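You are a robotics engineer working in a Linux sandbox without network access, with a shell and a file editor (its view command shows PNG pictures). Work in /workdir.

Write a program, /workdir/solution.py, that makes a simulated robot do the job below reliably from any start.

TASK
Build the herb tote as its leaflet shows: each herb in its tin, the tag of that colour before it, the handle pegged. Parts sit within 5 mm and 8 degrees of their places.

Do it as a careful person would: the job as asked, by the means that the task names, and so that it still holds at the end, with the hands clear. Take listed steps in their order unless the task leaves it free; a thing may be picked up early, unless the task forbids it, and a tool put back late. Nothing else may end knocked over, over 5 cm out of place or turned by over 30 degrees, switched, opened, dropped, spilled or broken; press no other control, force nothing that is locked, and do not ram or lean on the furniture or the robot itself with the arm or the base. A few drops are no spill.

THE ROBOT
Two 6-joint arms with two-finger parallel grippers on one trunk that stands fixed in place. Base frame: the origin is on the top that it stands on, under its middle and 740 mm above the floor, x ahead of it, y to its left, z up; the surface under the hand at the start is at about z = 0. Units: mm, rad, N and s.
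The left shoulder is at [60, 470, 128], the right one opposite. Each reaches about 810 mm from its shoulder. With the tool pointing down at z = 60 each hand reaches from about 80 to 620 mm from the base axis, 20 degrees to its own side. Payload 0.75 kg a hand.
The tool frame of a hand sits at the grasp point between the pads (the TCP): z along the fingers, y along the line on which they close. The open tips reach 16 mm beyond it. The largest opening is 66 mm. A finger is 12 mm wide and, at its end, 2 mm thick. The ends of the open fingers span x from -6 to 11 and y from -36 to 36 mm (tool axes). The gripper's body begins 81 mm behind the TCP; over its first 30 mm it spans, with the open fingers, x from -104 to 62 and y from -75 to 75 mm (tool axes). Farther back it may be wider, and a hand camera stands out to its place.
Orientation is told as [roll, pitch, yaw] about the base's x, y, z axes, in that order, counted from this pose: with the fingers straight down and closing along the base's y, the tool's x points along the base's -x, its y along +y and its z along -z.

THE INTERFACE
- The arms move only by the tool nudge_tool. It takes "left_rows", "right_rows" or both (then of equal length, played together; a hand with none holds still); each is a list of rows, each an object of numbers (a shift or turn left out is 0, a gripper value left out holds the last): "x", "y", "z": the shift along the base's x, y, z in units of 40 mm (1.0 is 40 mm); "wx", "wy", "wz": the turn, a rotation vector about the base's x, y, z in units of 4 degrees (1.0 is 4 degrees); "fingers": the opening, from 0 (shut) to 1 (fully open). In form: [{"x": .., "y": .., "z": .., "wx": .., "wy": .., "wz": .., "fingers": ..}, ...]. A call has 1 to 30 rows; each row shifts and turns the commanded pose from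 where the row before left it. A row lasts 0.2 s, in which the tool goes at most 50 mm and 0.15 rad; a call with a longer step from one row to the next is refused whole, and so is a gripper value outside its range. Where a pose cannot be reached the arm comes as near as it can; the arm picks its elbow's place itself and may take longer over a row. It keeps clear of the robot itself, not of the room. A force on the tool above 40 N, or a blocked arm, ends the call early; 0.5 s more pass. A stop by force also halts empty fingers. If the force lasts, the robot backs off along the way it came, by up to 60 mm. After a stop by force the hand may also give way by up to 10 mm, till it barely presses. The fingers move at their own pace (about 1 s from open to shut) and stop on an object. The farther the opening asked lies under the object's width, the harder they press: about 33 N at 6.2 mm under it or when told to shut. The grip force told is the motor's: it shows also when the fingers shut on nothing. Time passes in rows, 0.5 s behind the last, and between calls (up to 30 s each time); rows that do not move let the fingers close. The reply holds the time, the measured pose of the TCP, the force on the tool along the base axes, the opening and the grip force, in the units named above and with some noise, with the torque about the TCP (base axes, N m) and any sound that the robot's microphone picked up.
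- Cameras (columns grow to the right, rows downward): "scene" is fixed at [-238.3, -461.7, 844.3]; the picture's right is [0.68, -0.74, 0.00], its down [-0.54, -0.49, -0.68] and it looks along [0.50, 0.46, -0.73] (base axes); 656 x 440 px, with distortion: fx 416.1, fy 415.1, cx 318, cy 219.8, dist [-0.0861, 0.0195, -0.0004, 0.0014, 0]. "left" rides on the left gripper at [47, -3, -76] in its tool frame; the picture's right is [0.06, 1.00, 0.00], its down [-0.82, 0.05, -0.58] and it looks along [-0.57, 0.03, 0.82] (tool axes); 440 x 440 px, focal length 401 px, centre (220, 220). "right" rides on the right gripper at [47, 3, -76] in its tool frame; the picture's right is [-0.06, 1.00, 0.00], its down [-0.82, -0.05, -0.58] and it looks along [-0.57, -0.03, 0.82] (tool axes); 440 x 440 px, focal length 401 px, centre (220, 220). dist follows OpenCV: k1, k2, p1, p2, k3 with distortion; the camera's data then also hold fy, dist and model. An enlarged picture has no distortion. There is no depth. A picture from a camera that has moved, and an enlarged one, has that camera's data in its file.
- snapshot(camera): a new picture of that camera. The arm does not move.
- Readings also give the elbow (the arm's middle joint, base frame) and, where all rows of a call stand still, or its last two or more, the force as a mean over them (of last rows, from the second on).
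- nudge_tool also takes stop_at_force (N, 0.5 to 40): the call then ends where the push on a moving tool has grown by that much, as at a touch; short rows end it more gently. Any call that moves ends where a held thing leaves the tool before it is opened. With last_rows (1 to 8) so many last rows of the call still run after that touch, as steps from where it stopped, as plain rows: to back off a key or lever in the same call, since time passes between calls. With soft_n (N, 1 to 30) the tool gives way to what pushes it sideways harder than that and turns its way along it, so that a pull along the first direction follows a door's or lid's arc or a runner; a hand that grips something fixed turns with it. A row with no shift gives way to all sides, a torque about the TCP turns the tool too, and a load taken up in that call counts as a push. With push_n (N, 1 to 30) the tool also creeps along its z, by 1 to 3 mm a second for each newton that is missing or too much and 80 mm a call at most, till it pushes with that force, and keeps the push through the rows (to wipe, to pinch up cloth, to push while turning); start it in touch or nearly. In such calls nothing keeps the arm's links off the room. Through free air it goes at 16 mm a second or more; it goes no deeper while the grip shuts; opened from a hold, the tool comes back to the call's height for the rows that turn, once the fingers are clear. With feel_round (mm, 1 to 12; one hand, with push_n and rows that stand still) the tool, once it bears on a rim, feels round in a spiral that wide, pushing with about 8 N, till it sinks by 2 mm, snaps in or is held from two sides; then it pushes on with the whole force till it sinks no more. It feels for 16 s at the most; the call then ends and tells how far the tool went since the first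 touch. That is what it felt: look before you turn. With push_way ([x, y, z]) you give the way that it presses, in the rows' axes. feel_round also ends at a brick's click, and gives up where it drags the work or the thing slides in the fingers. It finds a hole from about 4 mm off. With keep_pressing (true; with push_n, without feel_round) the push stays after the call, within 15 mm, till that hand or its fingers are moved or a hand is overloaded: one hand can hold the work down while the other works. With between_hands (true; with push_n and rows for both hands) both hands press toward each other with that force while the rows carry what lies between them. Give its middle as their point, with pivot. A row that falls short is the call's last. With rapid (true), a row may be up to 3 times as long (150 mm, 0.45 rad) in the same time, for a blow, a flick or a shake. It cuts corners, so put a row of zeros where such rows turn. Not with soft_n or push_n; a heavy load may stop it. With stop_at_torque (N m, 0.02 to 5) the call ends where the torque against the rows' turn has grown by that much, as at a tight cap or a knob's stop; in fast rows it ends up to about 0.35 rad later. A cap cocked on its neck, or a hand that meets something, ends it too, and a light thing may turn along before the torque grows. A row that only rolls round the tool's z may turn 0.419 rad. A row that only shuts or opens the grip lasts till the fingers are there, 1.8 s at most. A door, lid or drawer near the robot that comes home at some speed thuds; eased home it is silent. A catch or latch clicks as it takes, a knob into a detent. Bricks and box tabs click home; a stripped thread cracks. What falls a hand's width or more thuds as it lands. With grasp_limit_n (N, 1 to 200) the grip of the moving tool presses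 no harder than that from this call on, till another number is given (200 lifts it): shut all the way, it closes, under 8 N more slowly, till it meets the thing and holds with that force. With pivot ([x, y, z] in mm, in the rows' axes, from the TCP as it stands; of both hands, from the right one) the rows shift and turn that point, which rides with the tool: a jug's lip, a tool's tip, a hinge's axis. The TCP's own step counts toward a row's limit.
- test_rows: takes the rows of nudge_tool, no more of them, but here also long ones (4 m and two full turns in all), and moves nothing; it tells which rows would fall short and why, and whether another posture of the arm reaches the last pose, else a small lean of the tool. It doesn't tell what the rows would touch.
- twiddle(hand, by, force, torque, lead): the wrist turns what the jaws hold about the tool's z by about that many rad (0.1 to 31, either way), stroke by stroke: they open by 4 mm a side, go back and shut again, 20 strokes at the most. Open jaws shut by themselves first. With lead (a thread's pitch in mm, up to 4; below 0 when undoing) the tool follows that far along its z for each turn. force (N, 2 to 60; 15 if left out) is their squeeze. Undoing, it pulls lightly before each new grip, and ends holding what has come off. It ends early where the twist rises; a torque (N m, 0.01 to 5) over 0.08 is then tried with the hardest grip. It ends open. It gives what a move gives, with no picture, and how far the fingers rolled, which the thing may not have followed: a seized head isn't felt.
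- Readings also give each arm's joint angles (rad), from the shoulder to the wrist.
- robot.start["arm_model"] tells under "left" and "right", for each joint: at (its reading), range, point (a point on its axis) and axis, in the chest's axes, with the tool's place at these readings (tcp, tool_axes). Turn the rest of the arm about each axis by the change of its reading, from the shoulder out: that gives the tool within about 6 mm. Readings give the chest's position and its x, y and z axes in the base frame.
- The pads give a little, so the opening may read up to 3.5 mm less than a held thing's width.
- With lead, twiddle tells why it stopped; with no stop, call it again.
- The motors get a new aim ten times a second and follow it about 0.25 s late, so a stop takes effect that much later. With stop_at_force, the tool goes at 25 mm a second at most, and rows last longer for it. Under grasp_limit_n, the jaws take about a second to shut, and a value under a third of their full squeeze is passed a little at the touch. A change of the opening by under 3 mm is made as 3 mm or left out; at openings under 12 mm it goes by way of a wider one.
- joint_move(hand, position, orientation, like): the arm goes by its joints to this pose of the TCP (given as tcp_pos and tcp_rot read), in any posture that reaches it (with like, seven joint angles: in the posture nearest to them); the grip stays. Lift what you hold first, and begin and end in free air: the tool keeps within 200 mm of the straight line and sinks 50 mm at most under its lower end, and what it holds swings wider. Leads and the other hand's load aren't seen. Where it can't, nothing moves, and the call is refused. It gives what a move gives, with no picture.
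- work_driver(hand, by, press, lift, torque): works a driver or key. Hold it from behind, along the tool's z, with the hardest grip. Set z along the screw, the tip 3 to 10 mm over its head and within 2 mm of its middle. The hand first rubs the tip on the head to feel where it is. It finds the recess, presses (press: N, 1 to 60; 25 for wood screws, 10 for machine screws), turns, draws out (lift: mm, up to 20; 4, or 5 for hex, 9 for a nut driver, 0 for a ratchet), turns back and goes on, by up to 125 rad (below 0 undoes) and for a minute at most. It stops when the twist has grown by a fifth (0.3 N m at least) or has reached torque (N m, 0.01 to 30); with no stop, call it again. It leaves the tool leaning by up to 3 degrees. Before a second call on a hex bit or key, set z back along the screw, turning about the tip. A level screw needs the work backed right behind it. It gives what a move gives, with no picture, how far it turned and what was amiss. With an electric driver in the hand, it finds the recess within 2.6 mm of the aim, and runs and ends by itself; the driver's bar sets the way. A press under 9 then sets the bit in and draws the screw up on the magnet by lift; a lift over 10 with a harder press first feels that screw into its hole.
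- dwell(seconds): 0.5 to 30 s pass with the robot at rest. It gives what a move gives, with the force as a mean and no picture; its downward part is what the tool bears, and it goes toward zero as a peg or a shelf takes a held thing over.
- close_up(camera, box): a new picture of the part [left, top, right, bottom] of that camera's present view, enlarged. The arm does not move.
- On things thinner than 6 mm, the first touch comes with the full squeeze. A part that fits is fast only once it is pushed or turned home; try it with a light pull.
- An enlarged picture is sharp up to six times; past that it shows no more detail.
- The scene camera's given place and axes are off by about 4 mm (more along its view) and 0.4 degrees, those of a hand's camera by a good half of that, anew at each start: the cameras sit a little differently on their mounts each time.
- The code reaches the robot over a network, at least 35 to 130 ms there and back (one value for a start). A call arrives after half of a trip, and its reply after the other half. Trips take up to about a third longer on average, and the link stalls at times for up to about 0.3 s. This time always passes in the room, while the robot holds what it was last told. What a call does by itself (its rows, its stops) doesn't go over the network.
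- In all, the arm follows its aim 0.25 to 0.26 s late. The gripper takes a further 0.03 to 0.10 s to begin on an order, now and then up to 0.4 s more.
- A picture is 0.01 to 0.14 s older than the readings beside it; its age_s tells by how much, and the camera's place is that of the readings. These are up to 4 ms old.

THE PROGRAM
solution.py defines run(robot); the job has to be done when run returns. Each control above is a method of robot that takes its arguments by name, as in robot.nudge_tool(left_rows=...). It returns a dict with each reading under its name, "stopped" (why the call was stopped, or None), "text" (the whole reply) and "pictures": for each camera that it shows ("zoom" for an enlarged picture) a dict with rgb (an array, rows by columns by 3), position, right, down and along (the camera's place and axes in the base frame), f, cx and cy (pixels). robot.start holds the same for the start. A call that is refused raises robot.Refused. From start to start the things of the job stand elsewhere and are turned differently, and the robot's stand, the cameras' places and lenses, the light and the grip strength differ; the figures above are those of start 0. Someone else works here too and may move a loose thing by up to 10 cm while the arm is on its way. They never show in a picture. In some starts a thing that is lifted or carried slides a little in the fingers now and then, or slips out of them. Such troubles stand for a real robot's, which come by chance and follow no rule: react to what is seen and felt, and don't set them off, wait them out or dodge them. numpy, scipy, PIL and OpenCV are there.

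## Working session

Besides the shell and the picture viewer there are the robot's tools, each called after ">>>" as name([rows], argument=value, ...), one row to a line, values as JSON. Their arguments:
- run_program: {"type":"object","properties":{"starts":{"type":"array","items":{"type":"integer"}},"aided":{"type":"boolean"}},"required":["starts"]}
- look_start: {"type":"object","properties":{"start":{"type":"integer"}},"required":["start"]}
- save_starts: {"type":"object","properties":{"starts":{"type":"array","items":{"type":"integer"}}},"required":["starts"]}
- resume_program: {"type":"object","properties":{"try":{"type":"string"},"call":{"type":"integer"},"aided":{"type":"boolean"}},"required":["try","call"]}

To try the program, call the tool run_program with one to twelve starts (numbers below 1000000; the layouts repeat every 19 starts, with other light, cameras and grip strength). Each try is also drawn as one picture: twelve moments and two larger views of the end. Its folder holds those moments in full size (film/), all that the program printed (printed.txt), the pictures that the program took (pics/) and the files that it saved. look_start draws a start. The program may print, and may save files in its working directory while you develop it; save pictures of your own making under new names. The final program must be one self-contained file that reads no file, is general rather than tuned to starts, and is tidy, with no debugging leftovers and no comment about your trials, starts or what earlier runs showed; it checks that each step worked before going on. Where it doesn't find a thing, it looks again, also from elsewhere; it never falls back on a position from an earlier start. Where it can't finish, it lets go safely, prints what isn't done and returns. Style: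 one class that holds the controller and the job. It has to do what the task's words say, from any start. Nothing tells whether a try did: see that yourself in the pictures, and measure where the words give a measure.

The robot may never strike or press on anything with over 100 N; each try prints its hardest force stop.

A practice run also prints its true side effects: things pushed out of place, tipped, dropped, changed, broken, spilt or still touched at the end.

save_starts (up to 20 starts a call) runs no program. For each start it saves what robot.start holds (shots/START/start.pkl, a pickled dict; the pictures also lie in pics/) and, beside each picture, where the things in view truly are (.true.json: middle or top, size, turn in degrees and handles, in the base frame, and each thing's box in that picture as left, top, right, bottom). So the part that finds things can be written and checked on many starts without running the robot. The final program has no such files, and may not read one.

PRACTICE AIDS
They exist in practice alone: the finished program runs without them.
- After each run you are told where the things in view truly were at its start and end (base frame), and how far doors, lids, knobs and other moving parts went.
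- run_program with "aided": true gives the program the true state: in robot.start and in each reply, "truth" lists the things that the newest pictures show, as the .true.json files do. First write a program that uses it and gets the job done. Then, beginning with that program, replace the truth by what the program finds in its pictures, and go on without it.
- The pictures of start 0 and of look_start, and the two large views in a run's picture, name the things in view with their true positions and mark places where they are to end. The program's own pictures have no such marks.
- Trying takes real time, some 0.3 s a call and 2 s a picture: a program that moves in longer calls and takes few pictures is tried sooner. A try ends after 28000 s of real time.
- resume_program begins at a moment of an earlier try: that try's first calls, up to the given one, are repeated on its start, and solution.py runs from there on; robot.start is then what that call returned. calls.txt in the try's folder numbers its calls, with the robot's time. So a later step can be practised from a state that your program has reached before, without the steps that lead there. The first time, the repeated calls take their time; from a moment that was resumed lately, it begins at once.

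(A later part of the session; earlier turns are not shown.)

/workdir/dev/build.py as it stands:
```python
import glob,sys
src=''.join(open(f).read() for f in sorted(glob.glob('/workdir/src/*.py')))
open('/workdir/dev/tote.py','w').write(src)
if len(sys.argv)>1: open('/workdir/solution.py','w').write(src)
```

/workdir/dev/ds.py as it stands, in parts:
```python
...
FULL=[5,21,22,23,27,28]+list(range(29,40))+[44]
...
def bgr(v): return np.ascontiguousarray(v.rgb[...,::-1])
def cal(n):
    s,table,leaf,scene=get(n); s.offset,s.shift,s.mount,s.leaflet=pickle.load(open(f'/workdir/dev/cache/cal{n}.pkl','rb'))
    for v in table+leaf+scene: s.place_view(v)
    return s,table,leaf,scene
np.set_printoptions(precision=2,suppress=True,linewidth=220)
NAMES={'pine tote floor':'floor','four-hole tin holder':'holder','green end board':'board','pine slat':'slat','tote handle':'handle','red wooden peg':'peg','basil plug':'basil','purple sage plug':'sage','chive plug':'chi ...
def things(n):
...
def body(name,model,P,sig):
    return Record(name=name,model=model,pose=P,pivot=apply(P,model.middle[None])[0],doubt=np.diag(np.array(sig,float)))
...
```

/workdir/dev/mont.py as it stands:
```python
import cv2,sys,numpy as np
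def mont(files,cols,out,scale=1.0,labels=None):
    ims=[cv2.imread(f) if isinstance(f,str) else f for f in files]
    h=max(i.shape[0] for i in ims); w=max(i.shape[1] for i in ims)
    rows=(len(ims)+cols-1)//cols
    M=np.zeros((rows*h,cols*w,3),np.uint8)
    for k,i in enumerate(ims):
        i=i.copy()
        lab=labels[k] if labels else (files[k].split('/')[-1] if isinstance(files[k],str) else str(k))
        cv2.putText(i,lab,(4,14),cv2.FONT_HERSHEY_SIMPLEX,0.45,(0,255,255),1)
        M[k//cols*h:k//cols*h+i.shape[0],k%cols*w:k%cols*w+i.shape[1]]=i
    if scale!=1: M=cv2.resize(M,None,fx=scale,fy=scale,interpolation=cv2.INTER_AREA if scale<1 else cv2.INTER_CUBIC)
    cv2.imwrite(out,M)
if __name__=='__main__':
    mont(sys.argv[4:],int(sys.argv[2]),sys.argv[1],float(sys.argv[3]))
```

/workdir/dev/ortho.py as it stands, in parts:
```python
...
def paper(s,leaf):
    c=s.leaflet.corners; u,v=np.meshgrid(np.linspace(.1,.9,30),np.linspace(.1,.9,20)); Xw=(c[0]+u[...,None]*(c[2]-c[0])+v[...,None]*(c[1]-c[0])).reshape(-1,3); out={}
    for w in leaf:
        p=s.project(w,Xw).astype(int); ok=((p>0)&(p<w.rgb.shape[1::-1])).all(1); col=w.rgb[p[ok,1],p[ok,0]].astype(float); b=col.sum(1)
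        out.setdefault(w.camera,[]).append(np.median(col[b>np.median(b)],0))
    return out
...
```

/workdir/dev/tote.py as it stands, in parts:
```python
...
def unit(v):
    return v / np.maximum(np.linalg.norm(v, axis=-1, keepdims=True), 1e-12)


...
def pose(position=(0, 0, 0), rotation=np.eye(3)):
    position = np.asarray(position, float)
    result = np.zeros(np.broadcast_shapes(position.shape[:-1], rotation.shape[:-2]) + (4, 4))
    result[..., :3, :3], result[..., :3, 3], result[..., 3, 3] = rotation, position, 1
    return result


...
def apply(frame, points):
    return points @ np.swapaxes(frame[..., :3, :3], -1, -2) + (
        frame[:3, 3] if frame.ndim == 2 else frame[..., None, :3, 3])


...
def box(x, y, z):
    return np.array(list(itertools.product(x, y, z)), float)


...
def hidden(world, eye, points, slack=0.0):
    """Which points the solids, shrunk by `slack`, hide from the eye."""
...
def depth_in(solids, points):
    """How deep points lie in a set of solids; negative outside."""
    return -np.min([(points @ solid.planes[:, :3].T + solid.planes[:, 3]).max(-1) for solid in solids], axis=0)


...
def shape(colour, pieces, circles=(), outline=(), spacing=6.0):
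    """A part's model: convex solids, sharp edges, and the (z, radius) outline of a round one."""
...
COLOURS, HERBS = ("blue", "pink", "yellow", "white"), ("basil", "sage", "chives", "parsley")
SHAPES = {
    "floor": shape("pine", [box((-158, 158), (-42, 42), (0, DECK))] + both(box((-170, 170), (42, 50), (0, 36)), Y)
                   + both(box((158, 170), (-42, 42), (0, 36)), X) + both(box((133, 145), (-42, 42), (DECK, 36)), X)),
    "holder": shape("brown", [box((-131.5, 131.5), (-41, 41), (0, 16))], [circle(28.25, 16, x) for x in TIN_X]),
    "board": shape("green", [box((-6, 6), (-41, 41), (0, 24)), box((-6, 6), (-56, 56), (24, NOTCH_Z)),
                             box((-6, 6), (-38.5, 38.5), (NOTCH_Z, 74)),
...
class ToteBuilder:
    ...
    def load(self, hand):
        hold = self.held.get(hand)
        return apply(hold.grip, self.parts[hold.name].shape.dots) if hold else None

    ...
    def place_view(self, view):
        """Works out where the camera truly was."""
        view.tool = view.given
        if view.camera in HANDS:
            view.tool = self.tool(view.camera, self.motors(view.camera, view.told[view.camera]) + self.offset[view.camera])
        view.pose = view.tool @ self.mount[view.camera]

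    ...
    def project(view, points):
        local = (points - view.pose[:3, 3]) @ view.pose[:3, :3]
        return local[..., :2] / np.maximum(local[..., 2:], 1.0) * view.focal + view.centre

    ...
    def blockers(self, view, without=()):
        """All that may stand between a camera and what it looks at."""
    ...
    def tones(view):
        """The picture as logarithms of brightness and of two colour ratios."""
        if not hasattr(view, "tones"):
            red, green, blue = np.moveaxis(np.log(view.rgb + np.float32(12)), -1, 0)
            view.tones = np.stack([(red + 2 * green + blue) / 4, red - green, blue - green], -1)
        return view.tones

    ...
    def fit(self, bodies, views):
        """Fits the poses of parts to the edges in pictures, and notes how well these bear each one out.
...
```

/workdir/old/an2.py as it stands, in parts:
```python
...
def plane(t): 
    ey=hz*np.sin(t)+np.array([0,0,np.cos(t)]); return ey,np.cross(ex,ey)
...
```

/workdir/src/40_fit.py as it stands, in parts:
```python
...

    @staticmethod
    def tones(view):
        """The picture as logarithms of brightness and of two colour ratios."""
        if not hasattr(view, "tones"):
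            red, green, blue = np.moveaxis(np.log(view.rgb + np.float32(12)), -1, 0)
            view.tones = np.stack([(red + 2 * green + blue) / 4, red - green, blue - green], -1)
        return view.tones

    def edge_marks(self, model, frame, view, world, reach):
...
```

View /workdir/view/a.png

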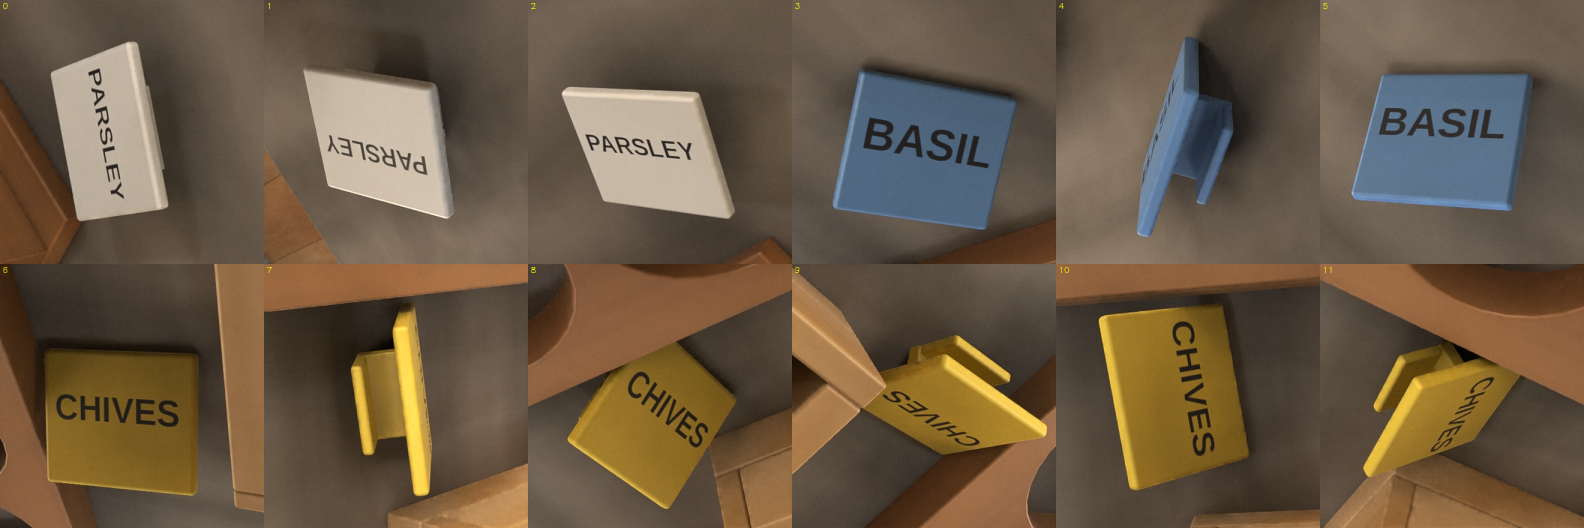

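```bash
cd /workdir/dev; cat ortho.py; OMP_NUM_THREADS=1 python3 ortho.py 29 31 33 35; ls -lt ../view | head -3
```

```text
from ds import *
import warnings; warnings.simplefilter('ignore')
def paper(s,leaf):
    c=s.leaflet.corners; u,v=np.meshgrid(np.linspace(.1,.9,30),np.linspace(.1,.9,20)); Xw=(c[0]+u[...,None]*(c[2]-c[0])+v[...,None]*(c[1]-c[0])).reshape(-1,3); out={}
    for w in leaf:
        p=s.project(w,Xw).astype(int); ok=((p>0)&(p<w.rgb.shape[1::-1])).all(1); col=w.rgb[p[ok,1],p[ok,0]].astype(float); b=col.sum(1)
        out.setdefault(w.camera,[]).append(np.median(col[b>np.median(b)],0))
    return out
if __name__=='__main__':
  ims=[]
  for n in map(int,sys.argv[1:]):
    s,table,leaf,scene=cal(n); W=paper(s,leaf); print(n,{k:(np.mean(v,0).round().tolist(),np.std(v,0).round().tolist()[1]) for k,v in W.items()})
    U,V=np.meshgrid(np.arange(760,-620,-1.5),np.arange(730,-20,-1.5)); Xw=np.stack([V,U,0*U+16],-1); st=[]
    for v in table:
        uv=s.project(v,Xw).astype(np.float32); st.append(cv2.remap((v.rgb/np.mean(W[v.camera],0)*230).astype(np.float32),uv[...,0],uv[...,1],cv2.INTER_LINEAR,borderValue=(np.nan,)*3))
    ims.append(np.nan_to_num(np.nanmedian(st,0)).clip(0,255).astype(np.uint8)[...,::-1].copy())
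  mont(ims,2,'/workdir/view/a.png',1,sys.argv[1:])
29 {'left': ([185.0, 183.0, 177.0], 8.0), 'right': ([198.0, 190.0, 179.0], 10.0), 'scene': ([194.0, 207.0, 205.0], 0.0)}
31 {'left': ([224.0, 221.0, 213.0], 11.0), 'right': ([219.0, 211.0, 199.0], 9.0), 'scene': ([237.0, 232.0, 221.0], 0.0)}
33 {'left': ([239.0, 234.0, 229.0], 10.0), 'right': ([219.0, 221.0, 219.0], 8.0), 'scene': ([232.0, 238.0, 240.0], 0.0)}
35 {'left': ([228.0, 214.0, 190.0], 10.0), 'right': ([216.0, 202.0, 179.0], 9.0), 'scene': ([194.0, 189.0, 169.0], 0.0)}
total 15532
-rw-r--r-- 1 agent agent 2591395 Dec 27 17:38 a.png
-rw-r--r-- 1 agent agent 2363098 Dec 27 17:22 b.png
```

View /workdir/view/a.png

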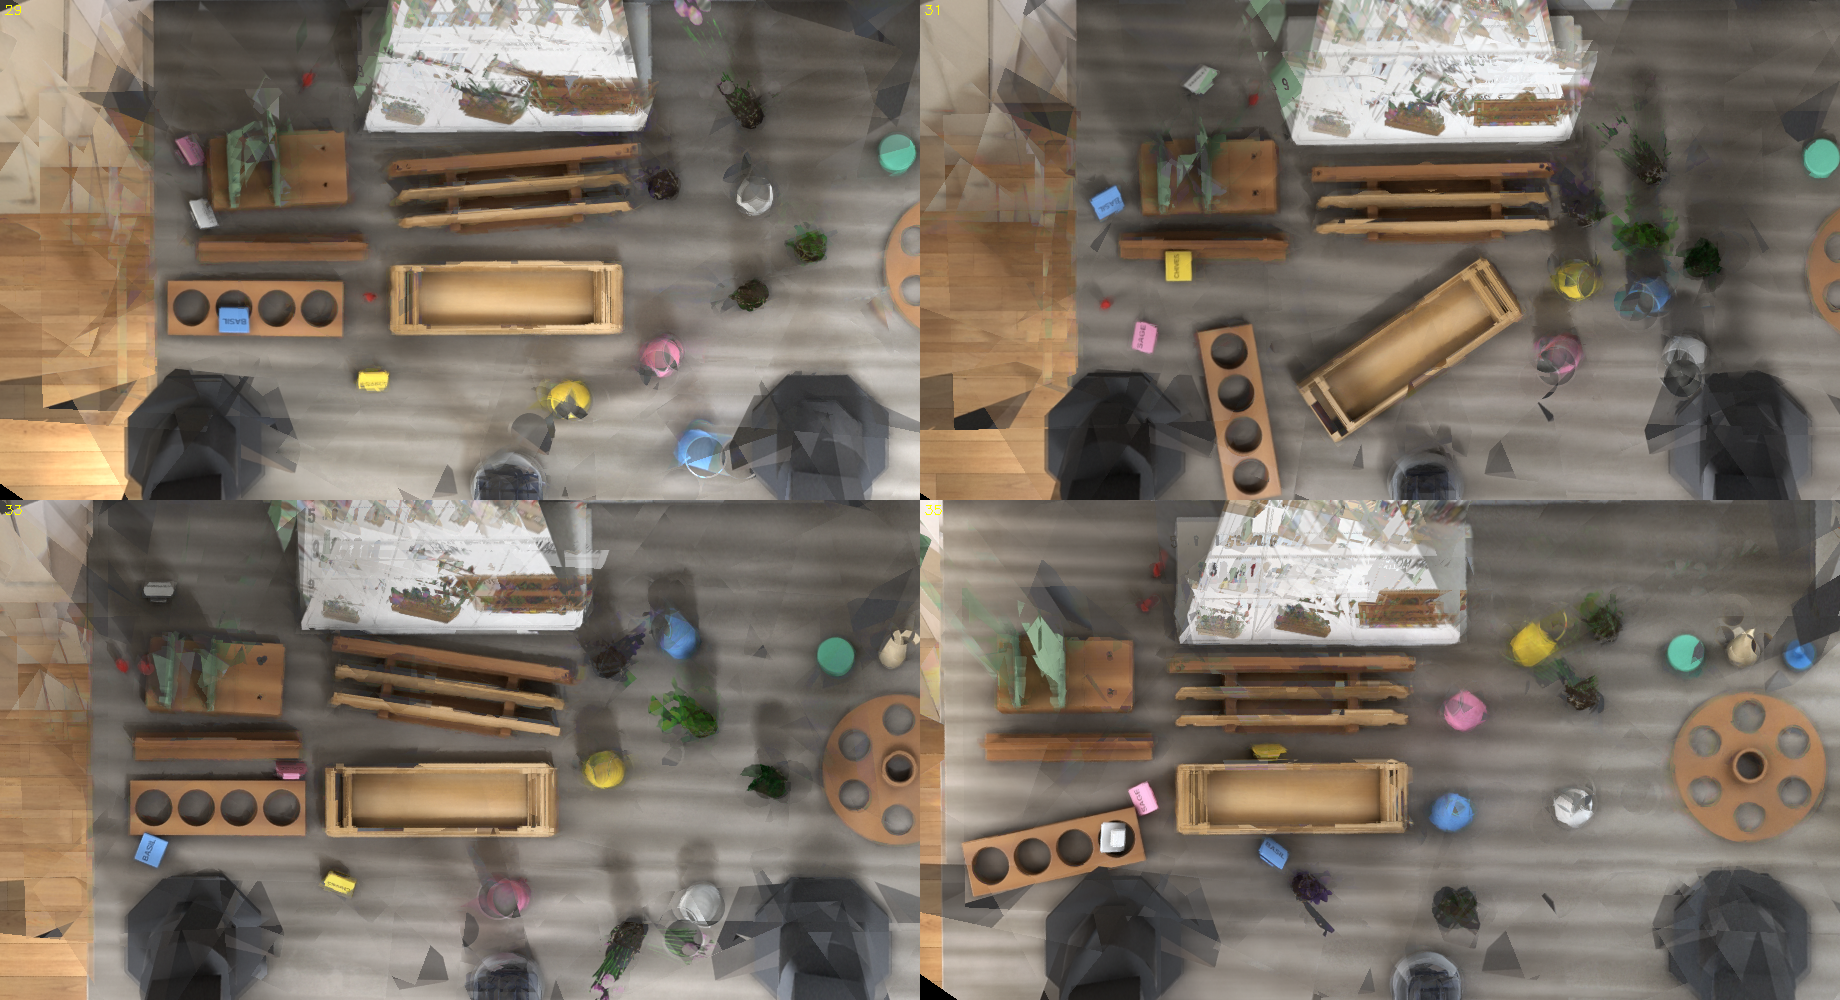

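```bash
cd /workdir/dev; cat > col1.py <<'E'
from ds import *
from ortho import paper
out={}
rng=np.random.default_rng(0)
for n in FULL[int(sys.argv[1])::2]:
    s,table,leaf,scene=cal(n); W={k:np.median(v,0) for k,v in paper(s,leaf).items()}
    T=[t for t in things(n) if 'pose' in t]
    for k,t in enumerate(T): s.parts[k]=Record(shape=SHAPES[t['kind']],pose=t['pose'])
    V=table+scene
    for v in V: v.rgb=v.rgb*(230/W[v.camera]).astype(np.float32)
    for k,t in enumerate(T):
        if t['tilt']<2 and 'tag' not in t['kind']:
            b=body(k,SHAPES[t['kind']],t['pose'],[5,5,3,.005,.005,.015]); s.fit([b],V); s.parts[k].pose=b.pose
    # table samples
    def sample(P,without):
        rows=[]
        for v in V:
            px=s.project(v,P); ok=np.flatnonzero(((px>2)&(px<np.array(v.rgb.shape[1::-1])-3)).all(1))
            if len(ok)==0: continue
            ok=ok[~hidden(s.blockers(v,without),v.pose[:3,3],P[ok],-3)]; p=px[ok].round().astype(int)
            rows.append(np.c_[s.tones(v)[p[:,1],p[:,0]],P[ok],np.full(len(ok),['left','right','scene'].index(v.camera))])
        return np.vstack(rows)
    S={'table':sample(np.c_[rng.uniform(0,680,1500),rng.uniform(-450,540,1500),np.full(1500,4)],[])}
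    for k,t in enumerate(T):
        kind=t['kind']; sh=SHAPES[kind]
        if 'tag' in kind: P=np.array(t['centre'])+rng.uniform(-5,5,(40,3)); S.setdefault(kind,[]).append(sample(P,[k])); continue
        if t['tilt']>2: continue
        P=sh.middle+sh.size*rng.uniform(-.5,.5,(3000,3)); P=P[depth_in(sh.solids,P)>2.5]
        if kind=='holder': P=P[np.abs(P[:,1])>33]
        if kind in HERBS:
            P=P[np.hypot(P[:,0],P[:,1])<15]
            S.setdefault('soil',[]).append(sample(apply(s.parts[k].pose,P[P[:,2]<35][:60]),[k])); P=P[P[:,2]>85]
        if 'tin' in kind: P=P[P[:,2]<60]
        S.setdefault(kind,[]).append(sample(apply(s.parts[k].pose,P[:60]),[k]))
    out[n]={k:np.vstack(v) for k,v in S.items()}
pickle.dump(out,open(f'/tmp/col{sys.argv[1]}.pkl','wb'))
E
export OMP_NUM_THREADS=1; python3 col1.py 0 & python3 col1.py 1; wait; cat > col2.py <<'E'
from ds import *
D={**pickle.load(open('/tmp/col0.pkl','rb')),**pickle.load(open('/tmp/col1.pkl','rb'))}
def basis(P): x,y=P[:,0]/400-1,P[:,1]/600; return np.c_[x*0+1,x,y,x*x,x*y,y*y]
A={}
for n,S in D.items():
    t=S['table']; B=basis(t[:,3:5]); w=(np.abs(t[:,1:3]).max(1)<.2)*1.
    for i in range(4): c=np.linalg.lstsq(B*w[:,None],t[:,:3]*w[:,None],rcond=None)[0]; w=1/(1+(((t[:,:3]-B@c)/[.15,.04,.04])**2).sum(1))
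    print(n,c[:,0],c[0,1:],end=' ;' if n%2 else '\n')
    for k,v in S.items(): v=v.copy(); v[:,0]-=basis(v[:,3:5])@c[:,0]; A.setdefault(k,[]).append(v)
A={k:np.vstack(v) for k,v in A.items()}; pickle.dump(A,open('/tmp/colA.pkl','wb'))
print()
for k,v in sorted(A.items()): print(f'{k:11s}{len(v):7d}',*[np.percentile(v[:,j],[10,25,50,75,90]) for j in range(3)])
ims=[]
for k,v in sorted(A.items()):
    im=np.zeros((400,200,3),np.uint8)
    for r,(a,b) in enumerate(((1,2),(1,0))):
        H=np.histogram2d(-v[:,b],v[:,a],200,[[-1.5,1.5]]*2 if r==0 else [[-1.5,1.5]]*2)[0]; H=cv2.GaussianBlur(H,(0,0),.8); H=(255*(H/H.max())**.4).astype(np.uint8)
        H=cv2.applyColorMap(H,cv2.COLORMAP_INFERNO); H[100]//=2; H[100]+=60; H[:,100]//=2; H[:,100]+=60; H[0]=H[:,0]=255; im[200*r:200*r+200]=H
    ims.append(im)
mont(ims,10,'/workdir/view/a.png',.9,sorted(A))
E
python3 col2.py
```

```text
5 [ 4.47 -0.31 -0.24  0.31 -0.06  0.39] [ 0.06 -0.07] ;22 [ 4.68 -0.37 -0.16  0.02 -0.08  0.24] [ 0.05 -0.05]
27 [ 4.69 -0.21 -0.09  0.1   0.03 -0.01] [ 0.07 -0.07] ;29 [ 4.67 -0.46 -0.17  0.15 -0.04  0.2 ] [ 0.06 -0.07] ;31 [ 4.64 -0.3  -0.03  0.12 -0.05  0.1 ] [ 0.06 -0.07] ;33 [ 4.73 -0.32 -0.21  0.18 -0.12 -0.04] [ 0.05 -0.06] ;35 [ 4.74 -0.28 -0.31  0.03 -0.05  0.18] [ 0.06 -0.05] ;37 [ 4.7  -0.33 -0.05  0.1   0.01  0.04] [ 0.08 -0.09] ;39 [ 4.52 -0.23 -0.15  0.52 -0.07  0.11] [ 0.06 -0.07] ;21 [ 4.54 -0.26 -0.    0.2   0.07  0.31] [ 0.07 -0.07] ;23 [ 4.6  -0.22 -0.17  0.36 -0.06  0.06] [ 0.06 -0.08] ;28 [ 4.55 -0.26 -0.17  0.06  0.1   0.2 ] [ 0.05 -0.07]
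30 [ 4.55 -0.26 -0.02  0.23  0.07  0.12] [ 0.06 -0.05]
32 [ 4.68 -0.32 -0.14  0.11 -0.02  0.18] [ 0.07 -0.07]
34 [ 4.52 -0.11 -0.12  0.24 -0.01  0.43] [ 0.06 -0.06]
36 [ 4.45 -0.36  0.13  0.31  0.15  0.28] [ 0.07 -0.08]
38 [ 4.51 -0.22  0.02  0.4  -0.05  0.23] [ 0.07 -0.07]
44 [ 4.53 -0.17  0.04  0.38  0.02  0.17] [ 0.08 -0.08]

basil         5537 [-1.31 -1.02 -0.74 -0.49 -0.26] [-0.7  -0.63 -0.57 -0.52 -0.47] [-1.48 -1.34 -1.2  -1.06 -0.89]
blue tag      4343 [-0.26  0.08  0.32  0.53  0.62] [-0.35 -0.32 -0.29 -0.25 -0.2 ] [0.22 0.26 0.29 0.32 0.34]
blue tin      7047 [-0.44 -0.24  0.05  0.28  0.41] [-0.38 -0.34 -0.21 -0.    0.02] [-0.05 -0.02  0.17  0.32  0.34]
board        11793 [-0.1   0.1   0.29  0.47  0.6 ] [-0.21 -0.19 -0.16 -0.14 -0.12] [-0.26 -0.23 -0.2  -0.17 -0.15]
chives        5180 [-1.18 -0.79 -0.38  0.08  0.51] [-0.55 -0.43 -0.32  0.24  0.35] [-0.95 -0.68 -0.48  0.18  0.3 ]
floor        10185 [-0.34  0.06  0.29  0.43  0.54] [0.15 0.17 0.21 0.24 0.26] [-0.4  -0.36 -0.31 -0.27 -0.24]
handle        7886 [-0.25  0.04  0.13  0.21  0.29] [0.28 0.3  0.32 0.34 0.36] [-0.41 -0.36 -0.33 -0.3  -0.26]
holder        8011 [-0.05  0.07  0.16  0.22  0.29] [0.24 0.27 0.29 0.31 0.33] [-0.38 -0.35 -0.33 -0.3  -0.25]
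peg          12018 [-0.54 -0.35 -0.2  -0.09  0.04] [0.88 0.94 1.   1.05 1.09] [-0.14 -0.11 -0.08 -0.06 -0.04]
pink tag      3887 [-0.19  0.16  0.4   0.54  0.73] [0.26 0.33 0.4  0.45 0.51] [0.14 0.16 0.18 0.19 0.22]
pink tin      2097 [-0.4  -0.15  0.13  0.41  0.63] [-0.    0.02  0.27  0.43  0.45] [-0.06 -0.03  0.1   0.19  0.23]
sage          6331 [-1.43 -1.12 -0.82 -0.5  -0.22] [0.1  0.14 0.18 0.22 0.26] [0.27 0.32 0.37 0.42 0.47]
slat         17083 [0.02 0.17 0.38 0.5  0.59] [0.17 0.18 0.2  0.23 0.25] [-0.39 -0.35 -0.31 -0.28 -0.26]
soil         20737 [-1.35 -1.12 -0.9  -0.66 -0.26] [-0.47  0.07  0.15  0.19  0.24] [-0.92 -0.27 -0.16 -0.11  0.  ]
table       105795 [-0.37 -0.16 -0.02  0.09  0.17] [0.03 0.04 0.06 0.08 0.23] [-0.26 -0.09 -0.07 -0.05 -0.03]Traceback (most recent call last):
  File "/workdir/dev/col2.py", line 12, in <module>
    for k,v in sorted(A.items()): print(f'{k:11s}{len(v):7d}',*[np.percentile(v[:,j],[10,25,50,75,90]) for j in range(3)])
                                                                ~~~~~~~~~~~~~^^^^^^^^^^^^^^^^^^^^^^^^^
    return _quantile_unchecked(
        a, q, axis, out, overwrite_input, method, keepdims, weights)
    return _ureduce(a,
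                    func=_quantile_ureduce_func,
    ...<5 lines>...
                    overwrite_input=overwrite_input,
                    method=method)
    r = func(a, **kwargs)
    result = _quantile(arr,
                       quantiles=q,
    ...<2 lines>...
                       out=out,
                       weights=wgt)
    slices_having_nans = np.isnan(arr[-1, ...])
                                  ~~~^^^^^^^^^
IndexError: index -1 is out of bounds for axis 0 with size 0
```

View /workdir/view/a.png

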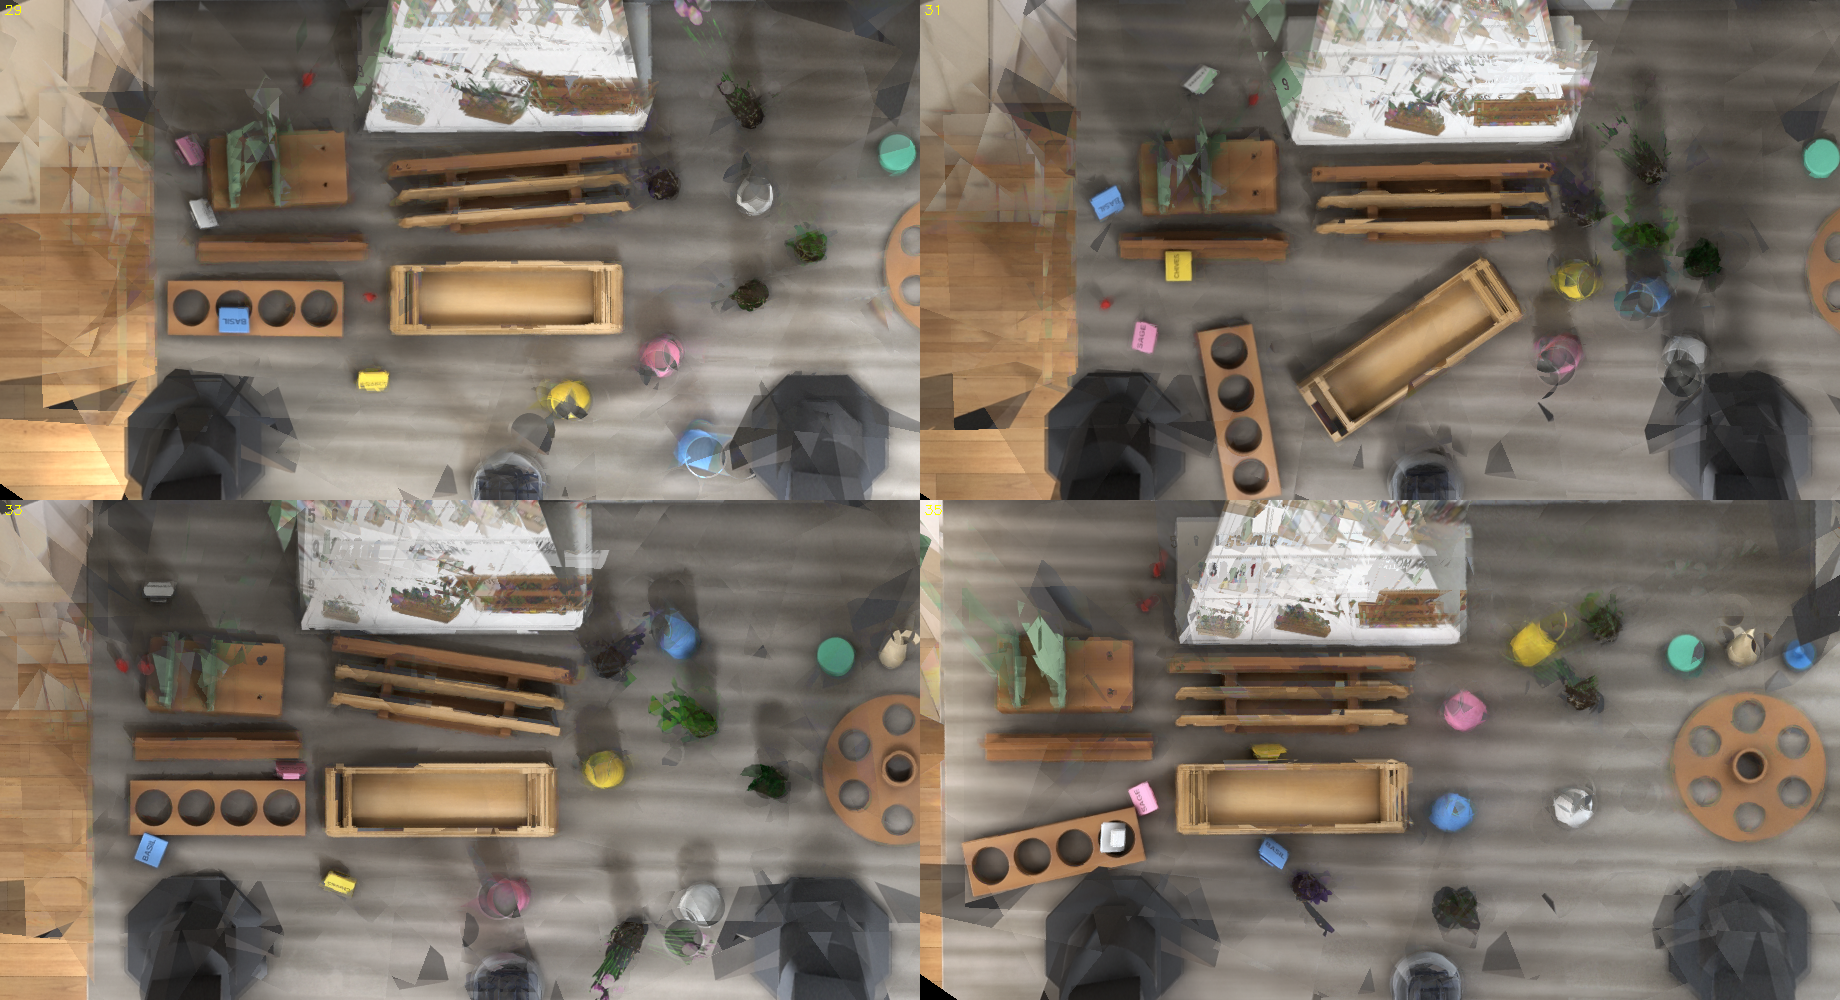

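```bash
cd /workdir/dev; sed -i 's/A={k:np.vstack(v) for k,v in A.items()};/A={k:np.vstack(v) for k,v in A.items() if len(np.vstack(v))};/; s/^    print(n,c/    #print(n,c/' col2.py; python3 col2.py | tail -6
```

```text
pink tin      2097 [-0.4  -0.15  0.13  0.41  0.63] [-0.    0.02  0.27  0.43  0.45] [-0.06 -0.03  0.1   0.19  0.23]
sage          6331 [-1.43 -1.12 -0.82 -0.5  -0.22] [0.1  0.14 0.18 0.22 0.26] [0.27 0.32 0.37 0.42 0.47]
slat         17083 [0.02 0.17 0.38 0.5  0.59] [0.17 0.18 0.2  0.23 0.25] [-0.39 -0.35 -0.31 -0.28 -0.26]
soil         20737 [-1.35 -1.12 -0.9  -0.66 -0.26] [-0.47  0.07  0.15  0.19  0.24] [-0.92 -0.27 -0.16 -0.11  0.  ]
table       105795 [-0.37 -0.16 -0.02  0.09  0.17] [0.03 0.04 0.06 0.08 0.23] [-0.26 -0.09 -0.07 -0.05 -0.03]
yellow tin    6197 [-0.48 -0.23  0.09  0.32  0.46] [-0.    0.02  0.1   0.14  0.16] [-0.99 -0.94 -0.78 -0.05 -0.02]
```

View /workdir/view/a.png

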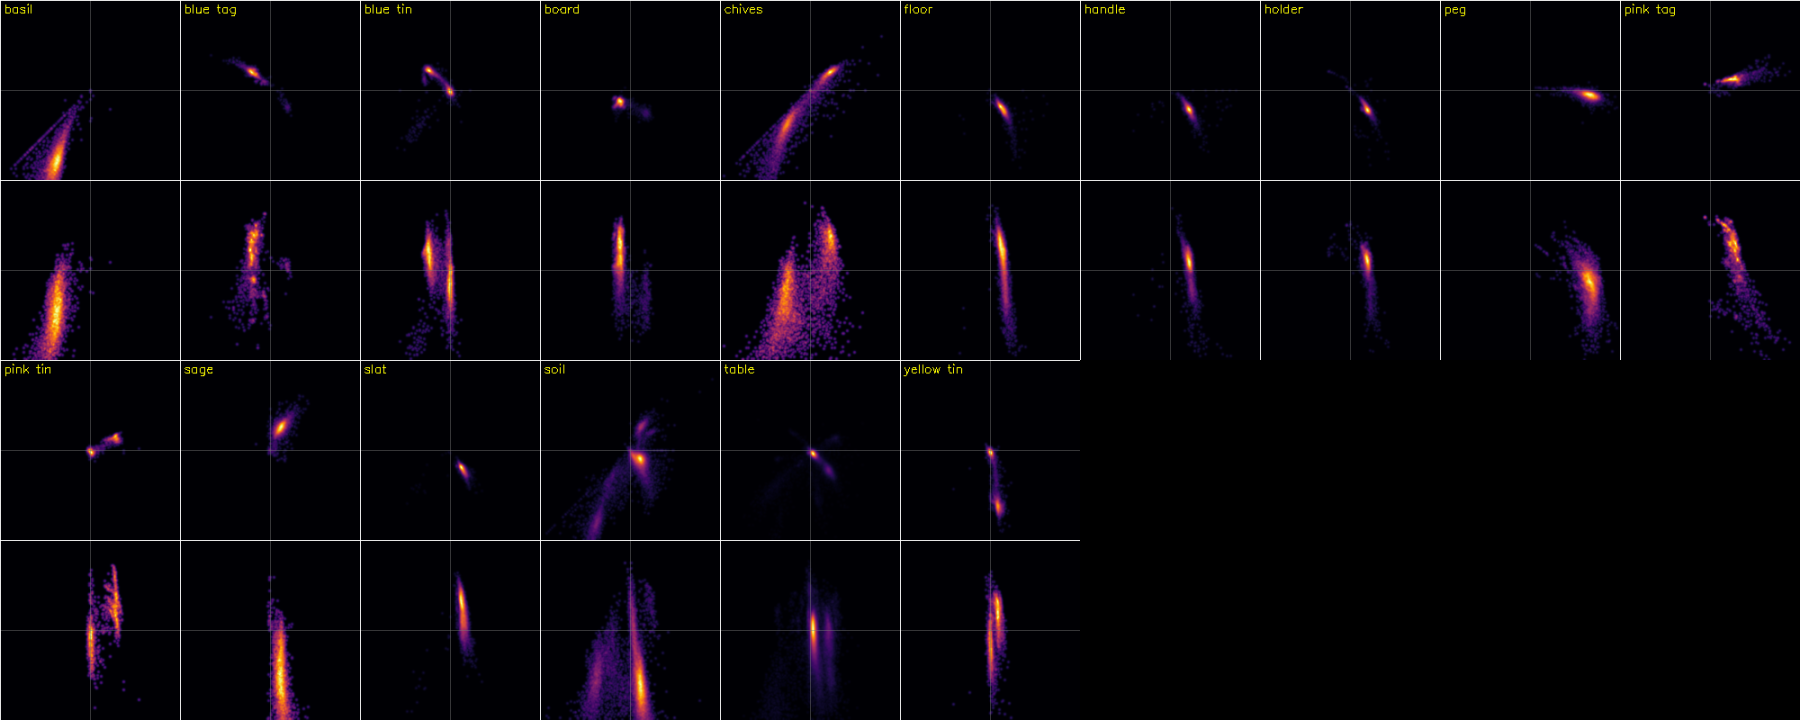

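```bash
cd /workdir; cat > src/17_colours.py <<'E'


# -------------------------------------------------------------------- the colours

# Logarithms of brightness against the table, of red over green and of blue over green; then their spreads:
# of the brightness, of the colour's strength, of its hue.
PALETTE = {"table": (-0.05, 0.065, -0.07, 0.27, 0.035, 0.025), "black": (-1.0, -0.02, 0.03, 0.5, 0.07, 0.07),
           "white": (0.4, 0.005, -0.025, 0.4, 0.025, 0.025), "pine": (0.25, 0.21, -0.32, 0.4, 0.08, 0.028),
           "brown": (-0.05, 0.31, -0.34, 0.4, 0.09, 0.028), "green": (0.25, -0.16, -0.2, 0.4, 0.06, 0.04),
           "red": (-0.2, 0.98, -0.08, 0.35, 0.22, 0.07), "blue": (0.2, -0.31, 0.3, 0.45, 0.11, 0.06),
           "pink": (0.3, 0.43, 0.19, 0.45, 0.13, 0.05), "yellow": (0.2, 0.13, -0.92, 0.45, 0.22, 0.06),
           "soil": (-1.0, 0.16, -0.15, 0.28, 0.07, 0.05), "basil": (-0.65, -0.57, -1.2, 0.4, 0.22, 0.08),
           "sage": (-0.85, 0.18, 0.37, 0.4, 0.11, 0.06), "chives": (-0.55, -0.42, -0.62, 0.4, 0.17, 0.06),
           "blossom": (0.15, 0.3, 0.28, 0.4, 0.1, 0.04), "parsley": (-1.2, -0.5, -0.7, 0.35, 0.2, 0.08)}
PAPER = 230.0
E
cat > src/45_find.py <<'E'

    # ---------------------------------------------------------------- finding parts by their colour

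    @staticmethod
    def pixel_grid(view, step):
        rows, columns = (np.arange(0, size, step) for size in view.rgb.shape[:2])
        return np.stack(np.meshgrid(columns, rows), -1)

    def spots_seen(self, view, step, z):
        """Where the rays of every step-th pixel meet a level plane."""
        grid = self.pixel_grid(view, step)
        rays = self.rays(view, grid.reshape(-1, 2))
        reach = (view.pose[2, 3] - z) / np.maximum(-rays[:, 2:], 0.05)
        return (view.pose[:3, 3] + rays * np.maximum(reach, 1)).reshape(grid.shape[:2] + (3,))

    def learn_light(self, leaflet, table):
        """Takes each camera's white from the leaflet's paper, and the light's fall-off from the table."""
        corner, up, across = self.leaflet.corners[:3]
        shares = box(np.linspace(0.1, 0.9, 25), np.linspace(0.1, 0.9, 20), (0,))
        sheet, papers = corner + shares[:, :2] @ np.array([across - corner, up - corner]), {}
        for view in leaflet:
            pixels = self.project(view, sheet).astype(int)
            pixels = pixels[((pixels > 0) & (pixels < view.rgb.shape[1::-1])).all(1)]
            seen = view.rgb[pixels[:, 1], pixels[:, 0]].astype(float)
            papers.setdefault(view.camera, []).extend(seen[seen.sum(1) >= np.median(seen.sum(1))])
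        self.gain = {camera: np.float32(PAPER / np.median(seen, 0)) for camera, seen in papers.items()}
        spots = np.vstack([self.spots_seen(view, 12, 0).reshape(-1, 3) for view in table])
        tones = np.vstack([self.tones(view)[::12, ::12].reshape(-1, 3) for view in table])
        bare = ((np.abs(tones[:, 1:] - PALETTE["table"][1:3]) < 0.03).all(1)
                & (np.abs(spots[:, :2] - (350, 50)) < (350, 500)).all(1))
        self.light = np.linalg.lstsq(spots[bare] * [1, 1, 0] + Z, tones[bare, 0], rcond=None)[0]

    def labels(self, view):
        """For each pixel, the number of the palette's colour that it shows most likely."""
        if not hasattr(view, "labels"):
            tones = cv2.GaussianBlur(self.tones(view), (0, 0), 0.9)
            spots = np.clip(self.spots_seen(view, 8, 20), (0, -550, 1), (700, 650, 1))
            tones[..., 0] -= cv2.resize(np.float32(spots @ self.light), tones.shape[1::-1])
            view.labels, least = np.full(tones.shape[:2], len(PALETTE), np.uint8), np.full(tones.shape[:2], 12, np.float32)
            for number, entry in enumerate(PALETTE.values()):
                a, b = unit(np.array(entry[1:3]))
                axes = np.array([[1, 0, 0], [0, a, b], [0, -b, a]]) / np.array(entry[3:])[:, None]
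                away = cv2.transform(tones, np.c_[axes, -axes @ entry[:3]])
                cost = cv2.transform(away * away, np.array([[1, 1, 1, 2 * np.log(np.prod(entry[3:]) / 2e-4)]]))
                view.labels[cost < least], least = number, np.minimum(cost, least)
        return view.labels

    def shows(self, view, colours):
        return np.isin(np.arange(256), [list(PALETTE).index(colour) for colour in colours]).astype(np.uint8)[self.labels(view)]
E
python3 - <<'E'
p='/workdir/src/40_fit.py'; s=open(p).read()
s=s.replace('''    @staticmethod
    def tones(view):
        """The picture as logarithms of brightness and of two colour ratios."""
        if not hasattr(view, "tones"):
            red, green, blue = np.moveaxis(np.log(view.rgb + np.float32(12)), -1, 0)
            view.tones = np.stack([(red + 2 * green + blue) / 4, red - green, blue - green], -1)
        return view.tones
''','''    def tones(self, view):
        """The picture as logarithms of brightness and of two colour ratios."""
        if not hasattr(view, "tones"):
            view.tones = cv2.transform(np.log(view.rgb * self.gain[view.camera] + np.float32(12)),
                                       np.array([[0.25, 0.5, 0.25], [1, -1, 0], [0, -1, 1]]))
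        return view.tones
''')
open(p,'w').write(s)
p='/workdir/dev/ds.py'; s=open(p).read()
s=s.replace("    for v in table+leaf+scene: s.place_view(v)\n","    for v in table+leaf+scene: s.place_view(v)\n    s.learn_light(leaf,table)\n")
s+='''
LC=np.array([(110,110,110),(0,0,0),(255,255,255),(120,200,230),(30,80,160),(150,220,150),(0,0,255),(255,120,0),(200,130,255),(0,255,255),(20,40,70),(0,230,0),(140,0,110),(130,160,0),(255,0,255),(0,90,0),(0,128,255)],np.uint8)
'''
open(p,'w').write(s)
E
python3 dev/build.py; cd dev; cat > t.py <<'E'
from ds import *
ims=[]
for n,ks in ((35,(0,4,17,19)),(21,(1,15,17,18))):
    s,table,leaf,scene=cal(n); print(s.light,len(table),len(scene)); V=[table[k] for k in ks]
    t=time.time(); L=[LC[s.labels(v)] for v in V]; print(time.time()-t)
    ims+=[bgr(v) for v in V]+L
mont(ims,4,'/workdir/view/a.png',.8)
E
OMP_NUM_THREADS=1 python3 t.py
```

```text
[-0.   -0.    4.87] 26 10
0.05824732780456543
[-0.    0.    4.74] 26 10
0.0379941463470459
```

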